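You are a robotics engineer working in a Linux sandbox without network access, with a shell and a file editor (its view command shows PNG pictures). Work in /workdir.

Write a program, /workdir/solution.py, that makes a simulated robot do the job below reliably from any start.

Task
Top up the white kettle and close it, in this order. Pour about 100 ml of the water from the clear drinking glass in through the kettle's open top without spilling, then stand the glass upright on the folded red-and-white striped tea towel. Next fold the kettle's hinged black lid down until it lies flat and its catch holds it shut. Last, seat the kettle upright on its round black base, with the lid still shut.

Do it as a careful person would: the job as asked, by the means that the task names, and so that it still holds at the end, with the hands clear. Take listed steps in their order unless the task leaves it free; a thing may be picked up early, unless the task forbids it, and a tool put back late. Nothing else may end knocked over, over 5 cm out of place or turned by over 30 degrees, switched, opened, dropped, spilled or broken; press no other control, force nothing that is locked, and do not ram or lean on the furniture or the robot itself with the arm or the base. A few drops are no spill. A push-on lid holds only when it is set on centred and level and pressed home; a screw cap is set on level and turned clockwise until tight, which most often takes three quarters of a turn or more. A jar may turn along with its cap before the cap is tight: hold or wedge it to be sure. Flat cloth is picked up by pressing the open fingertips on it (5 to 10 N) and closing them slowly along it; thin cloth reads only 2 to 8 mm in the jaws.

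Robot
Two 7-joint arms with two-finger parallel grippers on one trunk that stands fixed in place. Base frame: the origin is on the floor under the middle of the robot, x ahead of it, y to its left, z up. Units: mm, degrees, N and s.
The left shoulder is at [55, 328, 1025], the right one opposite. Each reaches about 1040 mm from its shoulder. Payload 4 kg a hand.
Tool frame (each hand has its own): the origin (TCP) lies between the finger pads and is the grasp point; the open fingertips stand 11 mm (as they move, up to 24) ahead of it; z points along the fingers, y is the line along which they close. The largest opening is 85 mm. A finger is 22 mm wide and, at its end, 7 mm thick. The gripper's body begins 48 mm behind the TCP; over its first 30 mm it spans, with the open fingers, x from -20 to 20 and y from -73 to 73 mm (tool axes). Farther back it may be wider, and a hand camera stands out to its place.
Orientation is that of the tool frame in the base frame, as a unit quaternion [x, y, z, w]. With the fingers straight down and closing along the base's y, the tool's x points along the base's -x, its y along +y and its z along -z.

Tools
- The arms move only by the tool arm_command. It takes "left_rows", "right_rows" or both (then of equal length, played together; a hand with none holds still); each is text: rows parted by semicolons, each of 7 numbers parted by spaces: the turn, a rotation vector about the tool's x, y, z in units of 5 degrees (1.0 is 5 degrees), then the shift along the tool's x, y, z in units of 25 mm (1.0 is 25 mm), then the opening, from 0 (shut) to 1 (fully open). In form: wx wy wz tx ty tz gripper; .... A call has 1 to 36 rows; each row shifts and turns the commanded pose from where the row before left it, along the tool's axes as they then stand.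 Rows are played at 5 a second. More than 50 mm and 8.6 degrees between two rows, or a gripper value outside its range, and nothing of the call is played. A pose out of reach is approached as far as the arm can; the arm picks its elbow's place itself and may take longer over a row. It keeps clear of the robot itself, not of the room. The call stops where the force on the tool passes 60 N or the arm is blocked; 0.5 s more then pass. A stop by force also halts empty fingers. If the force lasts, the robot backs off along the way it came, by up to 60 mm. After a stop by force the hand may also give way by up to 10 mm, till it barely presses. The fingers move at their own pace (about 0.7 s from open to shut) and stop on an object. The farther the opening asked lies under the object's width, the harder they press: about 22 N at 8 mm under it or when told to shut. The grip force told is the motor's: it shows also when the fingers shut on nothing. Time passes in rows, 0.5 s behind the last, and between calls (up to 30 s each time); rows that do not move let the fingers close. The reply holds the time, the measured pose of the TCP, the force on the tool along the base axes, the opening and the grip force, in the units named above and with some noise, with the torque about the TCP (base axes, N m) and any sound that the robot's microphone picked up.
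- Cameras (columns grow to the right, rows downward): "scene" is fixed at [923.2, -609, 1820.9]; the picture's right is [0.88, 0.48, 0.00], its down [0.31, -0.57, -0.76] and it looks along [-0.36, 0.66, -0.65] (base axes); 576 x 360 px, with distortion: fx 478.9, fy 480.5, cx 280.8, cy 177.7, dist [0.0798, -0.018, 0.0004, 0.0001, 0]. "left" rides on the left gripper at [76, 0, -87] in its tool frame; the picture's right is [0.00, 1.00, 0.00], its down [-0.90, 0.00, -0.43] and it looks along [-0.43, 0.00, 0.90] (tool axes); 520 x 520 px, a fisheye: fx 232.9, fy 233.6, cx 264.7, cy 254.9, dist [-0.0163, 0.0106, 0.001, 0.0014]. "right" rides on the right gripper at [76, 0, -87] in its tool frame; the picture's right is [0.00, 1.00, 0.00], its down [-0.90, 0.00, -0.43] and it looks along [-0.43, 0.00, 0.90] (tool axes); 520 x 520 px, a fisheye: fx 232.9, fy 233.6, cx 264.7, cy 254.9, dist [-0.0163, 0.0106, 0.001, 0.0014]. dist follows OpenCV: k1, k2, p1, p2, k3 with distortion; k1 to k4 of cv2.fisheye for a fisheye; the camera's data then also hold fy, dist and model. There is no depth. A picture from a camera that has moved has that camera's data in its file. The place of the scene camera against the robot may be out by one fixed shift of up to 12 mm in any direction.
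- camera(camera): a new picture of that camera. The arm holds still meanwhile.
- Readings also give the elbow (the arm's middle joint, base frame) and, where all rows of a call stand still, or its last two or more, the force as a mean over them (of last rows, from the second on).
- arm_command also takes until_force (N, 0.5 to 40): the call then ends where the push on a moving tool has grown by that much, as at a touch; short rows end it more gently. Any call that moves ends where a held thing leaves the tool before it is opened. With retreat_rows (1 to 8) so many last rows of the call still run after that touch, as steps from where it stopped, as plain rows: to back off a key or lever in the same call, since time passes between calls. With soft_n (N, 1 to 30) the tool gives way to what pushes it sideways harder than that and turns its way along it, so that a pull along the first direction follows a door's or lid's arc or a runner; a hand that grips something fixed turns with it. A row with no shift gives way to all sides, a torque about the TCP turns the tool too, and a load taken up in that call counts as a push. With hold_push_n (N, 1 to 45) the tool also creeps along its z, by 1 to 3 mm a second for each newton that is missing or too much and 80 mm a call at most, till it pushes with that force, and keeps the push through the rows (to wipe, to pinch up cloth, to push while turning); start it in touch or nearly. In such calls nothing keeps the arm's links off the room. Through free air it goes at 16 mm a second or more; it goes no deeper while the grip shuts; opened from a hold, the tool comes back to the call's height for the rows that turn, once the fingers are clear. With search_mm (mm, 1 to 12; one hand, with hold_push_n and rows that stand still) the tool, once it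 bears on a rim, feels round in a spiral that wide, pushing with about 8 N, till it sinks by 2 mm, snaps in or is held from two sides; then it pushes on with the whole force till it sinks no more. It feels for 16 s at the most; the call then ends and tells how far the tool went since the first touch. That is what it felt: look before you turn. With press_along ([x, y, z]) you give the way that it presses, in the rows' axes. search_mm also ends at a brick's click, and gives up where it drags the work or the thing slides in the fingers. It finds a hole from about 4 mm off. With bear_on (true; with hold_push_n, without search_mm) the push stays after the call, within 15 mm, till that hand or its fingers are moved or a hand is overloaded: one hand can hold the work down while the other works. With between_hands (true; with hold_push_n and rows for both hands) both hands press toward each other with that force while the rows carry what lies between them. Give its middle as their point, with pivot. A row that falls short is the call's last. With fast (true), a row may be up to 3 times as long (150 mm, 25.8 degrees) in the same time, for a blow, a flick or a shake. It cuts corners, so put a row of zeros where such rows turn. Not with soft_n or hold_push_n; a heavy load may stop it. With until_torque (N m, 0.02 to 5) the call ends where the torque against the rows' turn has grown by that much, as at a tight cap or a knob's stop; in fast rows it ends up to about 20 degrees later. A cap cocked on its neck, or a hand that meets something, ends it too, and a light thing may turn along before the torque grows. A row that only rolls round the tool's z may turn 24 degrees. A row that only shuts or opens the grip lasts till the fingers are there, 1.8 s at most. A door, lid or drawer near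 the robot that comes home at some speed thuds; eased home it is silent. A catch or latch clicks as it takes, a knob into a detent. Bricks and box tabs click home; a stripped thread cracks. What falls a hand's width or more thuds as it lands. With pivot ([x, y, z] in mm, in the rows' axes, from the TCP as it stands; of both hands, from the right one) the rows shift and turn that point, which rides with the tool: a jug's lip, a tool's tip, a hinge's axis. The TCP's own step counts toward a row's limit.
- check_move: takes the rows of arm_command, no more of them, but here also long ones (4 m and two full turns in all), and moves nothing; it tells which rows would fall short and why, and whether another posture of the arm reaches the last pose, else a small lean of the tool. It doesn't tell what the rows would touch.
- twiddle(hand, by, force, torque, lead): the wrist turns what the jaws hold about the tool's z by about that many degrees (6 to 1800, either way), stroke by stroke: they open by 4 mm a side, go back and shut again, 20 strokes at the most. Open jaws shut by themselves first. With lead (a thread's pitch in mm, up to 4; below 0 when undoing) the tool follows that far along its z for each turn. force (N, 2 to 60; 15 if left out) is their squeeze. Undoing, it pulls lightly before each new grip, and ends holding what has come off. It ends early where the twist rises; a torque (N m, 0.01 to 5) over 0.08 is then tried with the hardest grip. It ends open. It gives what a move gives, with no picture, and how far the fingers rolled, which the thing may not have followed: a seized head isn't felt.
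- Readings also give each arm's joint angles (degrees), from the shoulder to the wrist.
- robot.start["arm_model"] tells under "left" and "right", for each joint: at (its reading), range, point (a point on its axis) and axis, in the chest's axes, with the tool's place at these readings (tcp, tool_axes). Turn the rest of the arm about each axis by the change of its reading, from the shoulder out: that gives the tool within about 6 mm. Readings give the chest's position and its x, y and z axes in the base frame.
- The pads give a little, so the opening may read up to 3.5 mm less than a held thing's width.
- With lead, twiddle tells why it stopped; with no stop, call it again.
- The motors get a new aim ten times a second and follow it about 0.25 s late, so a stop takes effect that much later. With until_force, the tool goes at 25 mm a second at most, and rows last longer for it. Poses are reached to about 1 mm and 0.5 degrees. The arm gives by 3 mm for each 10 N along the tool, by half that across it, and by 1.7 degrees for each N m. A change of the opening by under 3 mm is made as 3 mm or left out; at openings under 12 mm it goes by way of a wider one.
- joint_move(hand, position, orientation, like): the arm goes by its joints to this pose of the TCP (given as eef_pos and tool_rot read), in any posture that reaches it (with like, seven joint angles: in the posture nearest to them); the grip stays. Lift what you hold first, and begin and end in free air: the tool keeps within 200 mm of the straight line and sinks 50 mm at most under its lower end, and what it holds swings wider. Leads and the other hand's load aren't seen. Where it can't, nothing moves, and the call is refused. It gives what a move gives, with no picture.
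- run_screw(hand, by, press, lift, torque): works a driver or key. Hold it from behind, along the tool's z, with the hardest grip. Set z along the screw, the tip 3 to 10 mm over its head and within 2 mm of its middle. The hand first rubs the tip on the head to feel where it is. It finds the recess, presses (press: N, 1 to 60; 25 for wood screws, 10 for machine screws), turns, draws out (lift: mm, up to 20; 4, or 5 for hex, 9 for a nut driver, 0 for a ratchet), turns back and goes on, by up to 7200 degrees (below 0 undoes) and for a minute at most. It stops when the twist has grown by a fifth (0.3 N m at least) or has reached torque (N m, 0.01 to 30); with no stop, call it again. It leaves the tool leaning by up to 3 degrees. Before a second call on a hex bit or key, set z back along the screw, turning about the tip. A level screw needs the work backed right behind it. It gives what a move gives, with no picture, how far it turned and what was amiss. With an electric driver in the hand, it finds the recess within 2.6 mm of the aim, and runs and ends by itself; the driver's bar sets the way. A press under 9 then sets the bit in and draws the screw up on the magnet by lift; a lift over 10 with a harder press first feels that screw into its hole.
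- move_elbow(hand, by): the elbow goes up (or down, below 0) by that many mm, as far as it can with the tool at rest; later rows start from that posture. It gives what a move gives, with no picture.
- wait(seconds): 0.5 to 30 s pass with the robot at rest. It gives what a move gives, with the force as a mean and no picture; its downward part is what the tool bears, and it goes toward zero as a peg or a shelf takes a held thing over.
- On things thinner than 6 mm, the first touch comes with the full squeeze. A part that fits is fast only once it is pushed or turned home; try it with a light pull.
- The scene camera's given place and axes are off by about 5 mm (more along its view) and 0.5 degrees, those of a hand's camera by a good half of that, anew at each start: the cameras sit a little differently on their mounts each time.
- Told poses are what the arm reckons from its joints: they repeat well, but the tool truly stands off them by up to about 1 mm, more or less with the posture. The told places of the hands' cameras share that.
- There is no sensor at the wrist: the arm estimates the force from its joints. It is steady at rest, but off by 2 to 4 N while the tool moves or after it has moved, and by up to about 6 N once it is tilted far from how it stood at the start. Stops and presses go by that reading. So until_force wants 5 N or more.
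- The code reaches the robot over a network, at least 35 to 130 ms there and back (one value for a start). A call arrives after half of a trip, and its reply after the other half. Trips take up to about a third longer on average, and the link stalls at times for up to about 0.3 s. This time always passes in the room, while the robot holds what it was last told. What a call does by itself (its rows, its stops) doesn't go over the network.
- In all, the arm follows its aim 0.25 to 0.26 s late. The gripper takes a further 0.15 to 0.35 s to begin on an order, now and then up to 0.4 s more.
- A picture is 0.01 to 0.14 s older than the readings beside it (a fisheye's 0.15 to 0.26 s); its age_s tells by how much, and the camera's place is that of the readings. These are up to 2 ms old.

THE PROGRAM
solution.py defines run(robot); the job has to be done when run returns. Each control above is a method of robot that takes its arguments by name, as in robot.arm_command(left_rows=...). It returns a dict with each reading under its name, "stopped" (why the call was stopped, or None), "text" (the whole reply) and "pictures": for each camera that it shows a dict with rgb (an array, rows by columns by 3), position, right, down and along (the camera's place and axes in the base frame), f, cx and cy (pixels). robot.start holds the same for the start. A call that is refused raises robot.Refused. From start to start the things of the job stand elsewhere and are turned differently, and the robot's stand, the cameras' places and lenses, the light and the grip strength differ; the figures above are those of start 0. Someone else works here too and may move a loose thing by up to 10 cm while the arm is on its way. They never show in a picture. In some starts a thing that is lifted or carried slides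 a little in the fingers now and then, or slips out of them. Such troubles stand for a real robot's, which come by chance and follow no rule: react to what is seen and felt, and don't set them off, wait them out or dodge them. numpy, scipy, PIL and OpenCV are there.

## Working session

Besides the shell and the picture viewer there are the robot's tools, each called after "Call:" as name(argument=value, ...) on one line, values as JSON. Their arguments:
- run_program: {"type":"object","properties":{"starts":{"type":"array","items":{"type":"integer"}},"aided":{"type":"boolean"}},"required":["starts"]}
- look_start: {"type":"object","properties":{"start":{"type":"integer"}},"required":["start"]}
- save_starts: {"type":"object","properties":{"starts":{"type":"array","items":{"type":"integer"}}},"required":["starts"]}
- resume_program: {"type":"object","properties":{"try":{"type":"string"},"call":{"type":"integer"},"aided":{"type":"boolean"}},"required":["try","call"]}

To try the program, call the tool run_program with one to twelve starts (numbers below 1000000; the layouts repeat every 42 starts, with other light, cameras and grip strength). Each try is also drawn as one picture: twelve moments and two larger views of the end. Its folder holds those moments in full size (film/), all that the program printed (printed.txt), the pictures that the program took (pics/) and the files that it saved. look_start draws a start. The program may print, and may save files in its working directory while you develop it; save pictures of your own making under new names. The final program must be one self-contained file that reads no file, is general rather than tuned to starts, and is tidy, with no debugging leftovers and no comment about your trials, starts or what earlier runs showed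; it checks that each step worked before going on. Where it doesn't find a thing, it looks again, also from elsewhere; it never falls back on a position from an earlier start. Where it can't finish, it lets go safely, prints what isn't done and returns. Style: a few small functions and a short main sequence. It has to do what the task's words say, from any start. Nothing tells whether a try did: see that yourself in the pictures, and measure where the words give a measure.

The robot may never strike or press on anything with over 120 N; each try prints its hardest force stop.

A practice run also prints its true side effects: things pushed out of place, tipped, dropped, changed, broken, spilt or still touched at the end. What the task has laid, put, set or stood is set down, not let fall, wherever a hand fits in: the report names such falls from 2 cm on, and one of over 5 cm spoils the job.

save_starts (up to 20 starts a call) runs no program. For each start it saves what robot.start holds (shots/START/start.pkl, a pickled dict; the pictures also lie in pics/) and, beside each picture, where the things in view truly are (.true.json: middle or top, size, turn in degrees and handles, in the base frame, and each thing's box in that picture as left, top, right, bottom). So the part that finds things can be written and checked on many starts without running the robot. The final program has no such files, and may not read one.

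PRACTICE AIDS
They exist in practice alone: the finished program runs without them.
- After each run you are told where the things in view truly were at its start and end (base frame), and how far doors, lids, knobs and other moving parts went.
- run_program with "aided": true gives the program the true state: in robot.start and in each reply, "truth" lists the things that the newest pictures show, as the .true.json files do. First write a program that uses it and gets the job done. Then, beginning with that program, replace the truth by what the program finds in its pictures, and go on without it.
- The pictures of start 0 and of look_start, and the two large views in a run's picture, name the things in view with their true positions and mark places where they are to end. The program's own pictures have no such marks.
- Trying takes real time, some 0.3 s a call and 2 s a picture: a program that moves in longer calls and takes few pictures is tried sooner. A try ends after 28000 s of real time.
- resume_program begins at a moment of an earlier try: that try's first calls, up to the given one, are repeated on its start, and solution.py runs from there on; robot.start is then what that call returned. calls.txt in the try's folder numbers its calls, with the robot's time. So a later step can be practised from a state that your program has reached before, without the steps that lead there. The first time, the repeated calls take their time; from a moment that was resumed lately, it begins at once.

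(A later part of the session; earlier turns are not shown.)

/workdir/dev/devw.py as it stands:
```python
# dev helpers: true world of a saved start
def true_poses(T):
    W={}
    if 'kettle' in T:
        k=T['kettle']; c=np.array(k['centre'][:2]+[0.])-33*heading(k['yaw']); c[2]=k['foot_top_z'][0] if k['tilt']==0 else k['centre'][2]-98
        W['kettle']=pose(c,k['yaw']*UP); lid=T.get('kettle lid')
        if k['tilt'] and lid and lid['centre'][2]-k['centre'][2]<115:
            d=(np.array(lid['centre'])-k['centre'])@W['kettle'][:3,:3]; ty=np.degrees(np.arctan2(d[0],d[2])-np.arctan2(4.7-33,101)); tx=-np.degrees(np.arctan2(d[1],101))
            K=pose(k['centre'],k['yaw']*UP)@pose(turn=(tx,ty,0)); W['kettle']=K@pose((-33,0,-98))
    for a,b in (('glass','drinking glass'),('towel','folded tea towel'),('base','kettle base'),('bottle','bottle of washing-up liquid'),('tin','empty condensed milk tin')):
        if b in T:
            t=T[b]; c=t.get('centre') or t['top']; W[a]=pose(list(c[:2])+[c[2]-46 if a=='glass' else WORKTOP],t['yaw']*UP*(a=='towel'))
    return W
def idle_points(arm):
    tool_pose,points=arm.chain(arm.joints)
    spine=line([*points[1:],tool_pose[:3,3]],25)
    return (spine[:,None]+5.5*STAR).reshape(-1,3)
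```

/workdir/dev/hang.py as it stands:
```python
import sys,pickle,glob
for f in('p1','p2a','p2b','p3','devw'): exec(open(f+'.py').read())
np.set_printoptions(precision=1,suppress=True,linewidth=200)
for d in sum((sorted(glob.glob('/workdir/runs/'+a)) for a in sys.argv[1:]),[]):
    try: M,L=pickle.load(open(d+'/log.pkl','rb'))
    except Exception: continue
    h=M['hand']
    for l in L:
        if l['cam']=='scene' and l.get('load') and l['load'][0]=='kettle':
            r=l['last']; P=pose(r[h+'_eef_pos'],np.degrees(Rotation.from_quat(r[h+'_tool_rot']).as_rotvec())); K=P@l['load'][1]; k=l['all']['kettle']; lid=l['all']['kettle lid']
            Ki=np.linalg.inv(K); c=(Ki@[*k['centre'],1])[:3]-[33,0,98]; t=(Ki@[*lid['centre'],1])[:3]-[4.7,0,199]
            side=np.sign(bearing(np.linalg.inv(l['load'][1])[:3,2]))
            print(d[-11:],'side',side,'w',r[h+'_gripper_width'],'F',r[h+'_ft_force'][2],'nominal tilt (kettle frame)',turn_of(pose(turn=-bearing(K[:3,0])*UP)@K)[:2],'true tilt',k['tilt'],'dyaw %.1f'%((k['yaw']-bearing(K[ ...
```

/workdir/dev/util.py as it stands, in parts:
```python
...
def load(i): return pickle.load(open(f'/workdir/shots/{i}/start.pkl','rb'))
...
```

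```bash
cd /workdir/dev; python hang.py '025*' | sed 's/nominal tilt (kettle frame)/nt/'; python - <<'E'
import pickle,numpy as np
np.set_printoptions(precision=0,suppress=True,linewidth=200)
for s in (13,6,31,35,0):
    M,L=pickle.load(open(f'/workdir/runs/025_start{s}/log.pkl','rb')); h=M['hand']; T=M['trace']
    k=[i for i,(n,name,r) in enumerate(T) if 55<r[h+'_gripper_width']<69.5][0]; print(s)
    for n,name,r in T[k-2:k+5] if s in(13,6,31) else T[-22:-8]: print(n,name[:7],'%.0fs'%r['time'],np.array(r[h+'_eef_pos']),'F',np.array(r[h+'_ft_force']),'w%.1f'%r[h+'_gripper_width'],'g',r[h+'_grasp_force'],'el',np.array(r[h+'_elbow']),(r['stopped'] or '')[14:70])
E
```

```text
/025_start0 side -1.0 w 61.5 F -16.4 nt [0.3 1.8] true tilt 5 dyaw -1.1 centre [ 0.7 -5.1  3.6] lid [ 6.9 -3.   4. ]
/025_start0 side -1.0 w 60.5 F -13.6 nt [ 0.4 -0.2] true tilt 1 dyaw -1.9 centre [-1.4  1.  -1.2] lid [-0.3  2.5 -1.1]
/025_start0 side -1.0 w 63.2 F -14.2 nt [ 0.3 -0.2] true tilt 1 dyaw -0.1 centre [-0.2 -0.5 -2.7] lid [ 1.2 -0.5 -2.6]
/025_start0 side -1.0 w 61.2 F -15.1 nt [0.1 1.7] true tilt 2 dyaw -1.1 centre [-0.7 -5.2 -1.2] lid [ 0.8 -4.2 -0.9]
/025_start0 side -1.0 w 60.8 F 3.0 nt [-0.3 -0.2] true tilt 4 dyaw -5.1 centre [0.7 0.9 3. ] lid [ 2.5 10.7  3.2]
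025_start10 side 1.0 w 63.2 F -17.7 nt [-0.4  2.2] true tilt 5 dyaw 0.8 centre [0.7 5.5 3.3] lid [4.8 4.9 3.4]
025_start10 side 1.0 w 62.4 F -16.6 nt [-0.2 -0.3] true tilt 1 dyaw -0.0 centre [-0.2  0.3 -0.2] lid [ 0.7  0.1 -0. ]
025_start10 side 1.0 w 62.4 F -16.6 nt [-0.2 -0.3] true tilt 1 dyaw -0.0 centre [-0.1  0.2 -0.2] lid [ 0.7  0.  -0. ]
025_start10 side 1.0 w 62.4 F -14.5 nt [0.  0.1] true tilt 1 dyaw -0.9 centre [-0.6  1.5  0.3] lid [0.4 1.  0.3]
025_start10 side 1.0 w 61.6 F -5.1 nt [-0.3  0.4] true tilt 1 dyaw -0.0 centre [-0.   0.7  0.1] lid [ 0.9  0.5 -0.1]
025_start13 side 1.0 w 60.0 F 0.1 nt [-0.   0.6] true tilt 0 dyaw -64.6 centre [ 52.   86.7 -95.1] lid [ 67.6 111.9 -95.2]
025_start13 side 1.0 w 60.0 F 1.4 nt [0.1 0.2] true tilt 0 dyaw -0.9 centre [ 154.   229.1 -102.4] lid [ 154.3  230.5 -102.5]
025_start13 side 1.0 w 60.0 F 1.6 nt [0.1 0.2] true tilt 0 dyaw -0.9 centre [ 154.   229.1 -102.3] lid [ 154.3  230.5 -102.4]
025_start31 side -1.0 w 60.1 F 1.9 nt [0.4 0.1] true tilt 0 dyaw 51.6 centre [ 37.3 -59.3 -94.7] lid [ 47.4 -79.8 -94.6]
025_start31 side -1.0 w 60.1 F 0.5 nt [0.1 0.1] true tilt 0 dyaw -51.0 centre [ 115.2  231.  -102.2] lid [ 126.4  253.3 -102.3]
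025_start31 side -1.0 w 60.1 F 0.8 nt [0.1 0.1] true tilt 0 dyaw -51.0 centre [ 115.2  231.  -102.1] lid [ 126.4  253.3 -102.2]
025_start35 side 1.0 w 65.2 F -18.3 nt [0.3 2. ] true tilt 5 dyaw 0.7 centre [ 1.5  5.3 -0.2] lid [5.3 7.3 1. ]
025_start35 side 1.0 w 63.6 F -12.8 nt [-0.2  0. ] true tilt 1 dyaw 1.2 centre [-1.  -1.6  1.2] lid [ 0.1 -1.4  1.2]
025_start35 side 1.0 w 63.6 F -12.8 nt [-0.2  0. ] true tilt 1 dyaw 1.2 centre [-2.  -1.5  1.2] lid [ 0.1 -2.3  1.1]
025_start35 side 1.0 w 63.2 F -15.4 nt [-0.4 -0. ] true tilt 3 dyaw 5.9 centre [ 1.1 -9.5 -0.4] lid [ 1.1 -7.7 -0.4]
025_start35 side 1.0 w 63.2 F -11.3 nt [0.3 0. ] true tilt 1 dyaw 3.4 centre [-0.6 -7.1  1. ] lid [ 0.4 -5.1  0.9]
/025_start6 side 1.0 w 60.5 F 0.1 nt [ 0.2 -0. ] true tilt 0 dyaw -82.9 centre [ 73.1  54.  -94.4] lid [ 98.6  82.  -94.5]
/025_start6 side 1.0 w 60.5 F 0.4 nt [ 0.  -0.3] true tilt 0 dyaw 16.8 centre [ 325.6  271.2 -103.7] lid [ 327.8  263.9 -103.6]
/025_start6 side 1.0 w 60.5 F 0.3 nt [ 0.  -0.3] true tilt 0 dyaw 16.8 centre [ 325.6  271.2 -103.7] lid [ 327.8  263.9 -103.6]
13
126 arm_com 185s [ 856. -160. 1018.] F [-2.  1.  1.] w85.2 g 0.1 el [ 343.   80. 1210.] 
127 arm_com 186s [ 855. -160. 1028.] F [-1.  2. -4.] w84.9 g 0.1 el [ 341.   82. 1216.] 
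128 arm_com 188s [ 855. -160. 1033.] F [-1.  0.  3.] w63.3 g 17.3 el [ 341.   82. 1217.] 
129 arm_com 192s [ 782. -115. 1033.] F [0. 4. 2.] w63.3 g 10.9 el [ 304.  107. 1285.]  15 (left hand): the held thing left the tool; the comma
130 arm_com 197s [ 684.  -56. 1032.] F [-1.  1.  2.] w67.5 g 2.1 el [ 259.  135. 1340.]  19 (left hand): the held thing left the tool; the comma
131 arm_com 198s [ 684.  -56. 1032.] F [-2.  3.  2.] w61.5 g 16.6 el [ 260.  136. 1340.] 
132 arm_com 200s [ 685.  -56. 1073.] F [-1.  2. -5.] w60.3 g 1.6 el [ 239.  150. 1360.]  8 (left hand): the held thing left the tool; the comman
6
177 arm_com 261s [ 822.   38. 1018.] F [-2. -1.  1.] w85.1 g 0.1 el [ 352.   75. 1190.] 
178 arm_com 262s [ 821.   38. 1028.] F [-2. -1. -7.] w84.4 g 0.1 el [ 350.   77. 1196.] 
179 arm_com 264s [ 822.   37. 1034.] F [-1. -3.  1.] w64.1 g 15.0 el [ 349.   79. 1199.] 
180 arm_com 270s [ 676.    1. 1032.] F [-1. -4.  0.] w61.9 g 15.7 el [ 275.   58. 1264.] 
181 arm_com 274s [ 676.    0. 1116.] F [-3. -1. -0.] w60.5 g 0.2 el [ 260.   77. 1295.]  15 (left hand): the held thing left the tool; the comma
182 arm_com 276s [ 677.    1. 1126.] F [-4. -0.  0.] w60.5 g 0.1 el [ 258.   81. 1300.] 
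183 wait 277s [ 677.    1. 1126.] F [-4. -0.  0.] w60.5 g 0.0 el [ 258.   81. 1300.] 
31
123 arm_com 177s [ 886.  202. 1018.] F [-1.  2.  2.] w84.9 g 0.0 el [ 371.  253. 1297.] 
124 arm_com 178s [ 885.  201. 1028.] F [-2.  2. -5.] w84.3 g 0.1 el [ 365.  252. 1304.] 
125 arm_com 180s [ 885.  203. 1033.] F [0. 6. 2.] w63.2 g 18.5 el [ 363.  248. 1305.] 
126 arm_com 184s [ 788.  214. 1033.] F [2. 2. 3.] w61.7 g 3.2 el [ 321.  268. 1349.]  17 (left hand): the held thing left the tool; the comma
127 arm_com 186s [ 788.  216. 1033.] F [1. 2. 3.] w61.7 g 15.0 el [ 320.  264. 1349.] 
128 arm_com 188s [ 787.  218. 1074.] F [-3.  3. -3.] w60.5 g 0.6 el [ 291.  274. 1372.]  8 (left hand): the held thing left the tool; the comman
129 arm_com 191s [ 787.  217. 1127.] F [-2.  4.  2.] w60.1 g 0.1 el [ 258.  274. 1392.] 
35
149 wait 218s [ 896.  249. 1136.] F [  0.  -1. -13.] w63.6 g 17.9 el [ 352.   77. 1192.] 
152 wait 219s [ 895.  249. 1136.] F [  1.  -1. -13.] w63.6 g 17.5 el [ 352.   77. 1192.] 
155 arm_com 221s [ 895.  248. 1140.] F [  2.   1. -16.] w63.6 g 17.4 el [ 353.   81. 1198.] 
156 arm_com 224s [ 896.  249. 1067.] F [  2.   0. -14.] w63.6 g 17.3 el [ 367.   70. 1148.] 
157 arm_com 228s [ 945.  251. 1065.] F [  1.  -1. -16.] w63.2 g 17.0 el [ 393.   97. 1137.] 
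158 wait 229s [ 945.  251. 1066.] F [  1.  -1. -15.] w63.2 g 17.2 el [ 392.   98. 1137.] 
161 arm_com 231s [ 962.  257. 1059.] F [ -1.  -2. -13.] w63.2 g 16.1 el [ 419.  129. 1115.] 
162 arm_com 232s [ 962.  259. 1060.] F [ -0.  -1. -12.] w63.2 g 16.4 el [ 420.  131. 1113.] 
163 wait 234s [ 962.  259. 1059.] F [  0.  -1. -11.] w63.2 g 16.2 el [ 420.  131. 1113.] 
166 arm_com 235s [ 962.  259. 1060.] F [ -1.  -1. -13.] w62.8 g 16.6 el [ 420.  131. 1112.] 
167 arm_com 237s [ 970.  259. 1039.] F [ 1. -1. -1.] w84.8 g 0.1 el [ 400.  101. 1120.] 
168 arm_com 238s [ 969.  258. 1040.] F [ 0. -0. -0.] w85.2 g 0.0 el [ 400.  101. 1121.] 
169 arm_com 241s [ 901.  260. 1055.] F [ 2.  2. -1.] w85.2 g 0.1 el [ 363.   65. 1147.] 
170 wait 242s [ 901.  260. 1055.] F [ 2.  2. -1.] w84.8 g 0.1 el [ 363.   65. 1147.] 
0
204 arm_com 297s [ 891.  406. 1071.] F [ -1.  -2. -14.] w60.8 g 19.7 el [ 379.   65. 1098.] 
205 arm_com 300s [ 892.  406. 1061.] F [ 2. -3. -0.] w62.0 g 2.5 el [ 380.   65. 1091.]  5 (left hand): the held thing left the tool; the comman
206 arm_com 301s [ 892.  407. 1058.] F [ 0. -1.  3.] w60.8 g 0.2 el [ 380.   64. 1089.]  2 (left hand): the held thing left the tool; the comman
207 arm_com 302s [ 892.  407. 1057.] F [0. 0. 3.] w60.8 g 0.1 el [ 380.   64. 1088.] 
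208 wait 303s [ 892.  407. 1057.] F [-0.  1.  3.] w60.8 g 0.3 el [ 380.   64. 1088.] 
211 arm_com 304s [ 892.  407. 1052.] F [-1.  1.  4.] w60.8 g 0.9 el [ 380.   64. 1087.] 
212 arm_com 306s [ 907.  417. 1037.] F [ 1. -2.  1.] w84.8 g 0.0 el [ 386.  108. 1171.] 
213 arm_com 308s [ 907.  421. 1038.] F [ 2. -0.  2.] w84.8 g 0.0 el [ 388.  111. 1172.] 
214 arm_com 311s [ 846.  385. 1046.] F [2. 0. 1.] w84.8 g 0.1 el [ 341.   80. 1214.] 
215 wait 312s [ 846.  385. 1045.] F [2. 0. 1.] w84.8 g 0.1 el [ 341.   80. 1214.] 
218 joint_m 314s [ 843.  364. 1044.] F [ 0. -1. -1.] w84.8 g 0.1 el [ 330.  108. 1259.] 
219 joint_m 316s [ 841.  344. 1044.] F [ 1. -1.  0.] w84.8 g 0.1 el [ 321.  137. 1293.] 
220 joint_m 317s [ 840.  333. 1044.] F [-0.  0.  0.] w84.8 g 0.1 el [ 316.  150. 1306.] 
221 joint_m 319s [ 838.  323. 1043.] F [ 2. -1.  1.] w84.8 g 0.0 el [ 312.  164. 1318.] 
```

```bash
cd /workdir; ls; ls dev; wc -l dev/p*.py dev/aid.py dev/devw.py; cat dev/mka.sh
```

```text
__pycache__
dev
pics
runs
shots
solution.py
start0
aid.py
base.py
dbg.py
dbg2.py
dbg3.py
devw.py
e1.py
e10.py
e2.py
e3.py
e4.py
e5.py
e6.py
e7.py
e8.py
e9.py
g1.py
hang.py
kin.py
m0.png
m1.png
m2.png
m3.png
m4.png
mka.sh
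mont.py
o1.txt
o2.txt
p1.py
p1_old.py
p2a.py
p2b.py
p3.py
p3_old.py
p4.py
p4_old.py
r1.png
r1.py
r2.py
r3.py
s1.py
show.py
sim.py
sl.py
slides.py
t1.py
t10.py
t11.py
t12.py
t13.py
t2.py
t3.py
t4.py
t5.py
t6.py
t7.py
t8.py
t9.py
tab.py
tr.py
util.py
v.png
v2.png
x1.py
z1.py
z2.py
z3.py
  243 dev/p1.py
  243 dev/p1_old.py
   55 dev/p2a.py
   58 dev/p2b.py
  337 dev/p3.py
  316 dev/p3_old.py
  217 dev/p4.py
  220 dev/p4_old.py
   46 dev/aid.py
   17 dev/devw.py
 1752 total
cd /workdir/dev; cat p1.py p2a.py p2b.py p3.py p4.py devw.py aid.py "$@" > ../solution.py; python -m py_compile ../solution.py
```

```bash
cd /workdir; cat dev/p1.py
```

```text
"""Top up the kettle from the glass, stand the glass on the towel, shut the lid, seat the kettle.

Units are mm and degrees. A pose is a 4 x 4 matrix in the base frame. A thing's own frame has its
origin under the middle of its foot and z up; the kettle's x points to its handle.
"""
import copy
import heapq
import itertools

import cv2
import numpy as np
from scipy.ndimage import binary_erosion, maximum_filter1d
from scipy.optimize import least_squares
from scipy.spatial import cKDTree
from scipy.spatial.transform import Rotation

UP = np.array([0.0, 0.0, 1.0])
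WORKTOP = 910.0
OPEN = 85.0
UPPER_ARM, FOREARM, HAND = 420.0, 314.0, 310.0


class Unfinished(Exception):
    """A step could not be done."""


# ---------------------------------------------------------------- geometry

def heading(yaw):
    return np.array([np.cos(np.radians(yaw)), np.sin(np.radians(yaw)), 0.0])


def bearing(vector):
    return np.degrees(np.arctan2(vector[1], vector[0]))


def unit(vectors):
    return vectors / np.linalg.norm(vectors, axis=-1, keepdims=True)


def pose(point=(0, 0, 0), turn=(0, 0, 0)):
    """The pose at a point, turned by a rotation vector."""
    result = np.eye(4)
    result[:3, :3], result[:3, 3] = cv2.Rodrigues(np.radians(np.array(turn, float)))[0], point
    return result


def turn_of(transform):
    return np.degrees(Rotation.from_matrix(transform[:3, :3]).as_rotvec())


def tool(point, yaw, pitch, roll=0):
    """A tool pose that points along yaw, pitched down, with the camera on top before the roll."""
    return pose(point, yaw * UP) @ pose(turn=(0, 90 + pitch, 0)) @ pose(turn=(180 + roll) * UP)


def turned(transform, turn, about):
    return pose(about, turn) @ pose(-about) @ transform


def placed(transform, points):
    """Points of a frame in the outer frame; a stack of poses gives a stack of point sets."""
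    return points @ transform[..., :3, :3].swapaxes(-1, -2) + transform[..., None, :3, 3]


def blend(poses, mm, degrees, least=1):
    """The straight way through the poses, in steps no longer than given."""
    steps = [poses[0]]
    for a, b in zip(poses, poses[1:]):
        shift, turn = b[:3, 3] - a[:3, 3], turn_of(b @ np.linalg.inv(a))
        count = int(np.ceil(max(np.linalg.norm(shift) / mm, np.linalg.norm(turn) / degrees, least, 1)))
        for part in np.arange(1, count + 1) / count:
            steps.append(pose(part * shift) @ turned(a, part * turn, a[:3, 3]))
    return np.array(steps)


def apart(a, b):
    """The distance and the angle between two poses."""
    return np.linalg.norm(b[:3, 3] - a[:3, 3]), np.linalg.norm(turn_of(b @ np.linalg.inv(a)))


def wrist_of(poses):
    return poses[..., :3, 3] - HAND * poses[..., :3, 2]


def line(corners, step=10):
    corners = np.array(corners, float)
    return np.vstack([np.linspace(a, b, 1 + int(np.linalg.norm(b - a) / step), endpoint=False)
                      for a, b in zip(corners, corners[1:])] + [corners[-1]])


def ring(radius, height, count):
    angles = np.linspace(0, 2 * np.pi, count, endpoint=False)
    return np.column_stack([radius * np.cos(angles), radius * np.sin(angles), np.full(count, height)])


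def lathe(*profile, step=10):
    """Points on a round surface with the given (radius, height) profile."""
    return np.vstack([ring(r, z, 1 + int(2 * np.pi * r / step)) for r, z in line(profile, step)])


def grid(*axes):
    return np.stack(np.meshgrid(*axes, indexing="ij"), -1).astype(float)


def ball_joint(rotations, last):
    """The angles about z, y and z that give each rotation, going on from the last angles without a jump."""
    first = np.degrees(np.arctan2(rotations[:, 1, 2], rotations[:, 0, 2]))
    third = np.degrees(np.arctan2(rotations[:, 2, 1], -rotations[:, 2, 0]))
    flips = np.unwrap([last[0], *first], period=180)[1:] - first
    second = np.degrees(np.arccos(rotations[:, 2, 2].clip(-1, 1))) * np.cos(np.radians(flips))
    return np.column_stack([first + flips, second, np.unwrap([last[2], *(third + flips)], period=360)[1:]])


# ---------------------------------------------------------------- the arm

class Arm:
    def __init__(self, robot, hand):
        self.robot, self.hand, self.reply = robot, hand, robot.start
        self.model = robot.start["arm_model"][hand]
        self.chest = np.array(robot.start["chest position"])
        self.shoulder = self.chain(self.joints)[1][1]
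        upright = np.linalg.inv(self.chain(np.zeros(7))[0])
        self.senses = np.sign([turn_of(self.chain(joints)[0] @ upright).sum() for joints in np.eye(7)])
        self.opening = OPEN
        self.camera_error = np.zeros(6)
        self.heard_click = False
        self.load = None

    def read(self, name):
        return np.array(self.reply[f"{self.hand}_{name}"])

    @property
    def joints(self):
        return self.read("joint angles")

    @property
    def width(self):
        return self.read("gripper_width")

    @property
    def pose(self):
        return pose(self.read("eef_pos"), np.degrees(Rotation.from_quat(self.read("tool_rot")).as_rotvec()))

    def chain(self, joints):
        """The tool's pose and a point of each joint at the given joint angles."""
        motion, points = pose(self.chest), []
        for angle, at, point, axis in zip(joints, *(self.model[key] for key in ("at", "point", "axis"))):
            points.append((motion @ [*point, 1])[:3])
            motion = motion @ turned(np.eye(4), (angle - at) * unit(np.array(axis)), np.array(point))
        rest = pose(self.model["tcp"])
        rest[:3, :3] = np.transpose(self.model["tool_axes"])
        return motion @ rest, np.array(points)

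    def elbow_for(self, wrists, lean):
        """Where the elbow stands when it leans that far to the right of straight up."""
        span = np.linalg.norm(wrists - self.shoulder, axis=-1, keepdims=True)
        out = (wrists - self.shoulder) / span
        right = unit(np.cross(out, UP))
        along = np.minimum((UPPER_ARM ** 2 - FOREARM ** 2 + span ** 2) / (2 * span), UPPER_ARM)
        side = np.cos(np.radians(lean)) * np.cross(right, out) + np.sin(np.radians(lean)) * right
        return self.shoulder + along * out + np.sqrt(UPPER_ARM ** 2 - along ** 2) * side

    @property
    def lean(self):
        leans = np.arange(-120, 121, 10)
        return leans[np.linalg.norm(self.elbow_for(wrist_of(self.pose), leans[:, None]) - self.read("elbow"), axis=1).argmin()]

    def postures(self, poses, leans, joints):
        """The joint angles for close tool poses and their leans, going on from the given angles."""
        wrists = wrist_of(poses)
        elbows = self.elbow_for(wrists, leans)
        upper, fore = unit(elbows - self.shoulder), unit(wrists - elbows)
        hinge = unit(np.cross(upper, fore))
        upper_axes, fore_axes = (np.stack([np.cross(hinge, limb), hinge, limb], -1) for limb in (upper, fore))
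        hand, last = fore_axes.swapaxes(1, 2) @ poses[:, :3, :3] * [-1, -1, 1], joints * self.senses
        bend = np.degrees(np.arccos(np.sum(upper * fore, 1)))
        return np.column_stack([ball_joint(upper_axes, last[:3]), bend, ball_joint(hand, last[4:])]) * self.senses

    def allows(self, postures):
        """Whether the joints keep some degrees from the ends of their ranges, or get no nearer to them."""
        low, high = np.transpose(self.model["range"]) + np.outer([1, -1], [10, 1, 50, 1, 10, 1, 10])
        return np.all((np.minimum(low, self.joints - 3) < postures) & (postures < np.maximum(high, self.joints + 3)))

    def take(self, poses, postures):
        """Go along a leg by the joints: unlike rows, that leaves the elbow no freedom to wander."""
        last = self.joints
        for index, (step, joints) in enumerate(zip(poses, postures), 1):
            if index == len(poses) or (abs(joints[5]) > 5 and np.abs(postures[index] - last).max() > 20):
                self.reply = self.robot.joint_move(
                    hand=self.hand, position=step[:3, 3].tolist(), like=joints.tolist(),
                    orientation=Rotation.from_matrix(step[:3, :3]).as_quat().tolist())
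                self.check(self.reply["stopped"])
                last = joints

    def unwind(self, end):
        """Go straight to a posture by the joints, in free air."""
        for joints in np.linspace(self.joints, end, 2 + int(np.abs(end - self.joints).max() / 45))[1:]:
            self.take([self.chain(joints)[0]], [joints])

    def rows(self, steps):
        moves = np.linalg.inv(steps[:-1]) @ steps[1:]
        rows = [np.r_[turn_of(move) / 5, move[:3, 3] / 25, self.opening / OPEN] for move in moves]
        return {f"{self.hand}_rows": ";".join(" ".join(f"{value:.4f}" for value in row) for row in rows)}

    def follow(self, poses, mm=40, degrees=7, **options):
        """Move through the poses. Gives the reason if the arm stopped early."""
        steps = blend([self.pose, *poses], mm, degrees)[1:]
        for first in range(0, len(steps), 35):
            part = np.array([self.pose, *steps[first:first + 35]])
            self.reply = self.robot.arm_command(**self.rows(part), **options)
            self.heard_click |= "click" in self.reply["text"]
            if self.reply["stopped"] or "out of reach" in self.reply["text"]:
                return self.reply["stopped"] or "out of reach"
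        return None

    def holds(self):
        """Whether the glass keeps the fingers apart; the hooked kettle does not tell in that way."""
        return self.load[0] != "glass" or self.width > 62

    def check(self, stop):
        """Any stop is a failure, unless it was only for a load that shifted in the fingers."""
        if stop and not ("left the tool" in stop and (not self.load or self.holds())):
            raise Unfinished(f"the arm stopped: {stop}")

    def go(self, poses, mm=40, degrees=7):
        for goal in poses:
            for _ in range(4):
                stop = self.follow([goal], mm, degrees)
                self.check(stop)
                if not stop:
                    break

    def grip(self, opening):
        """Set the opening and give the width that the fingers reached."""
        self.opening = opening
        self.follow([self.pose])
        return self.width

    def look(self):
        self.reply = self.robot.wait(seconds=0.7)
        return Picture(self.robot.camera(camera=self.hand)["pictures"][self.hand], self.camera_error)
```

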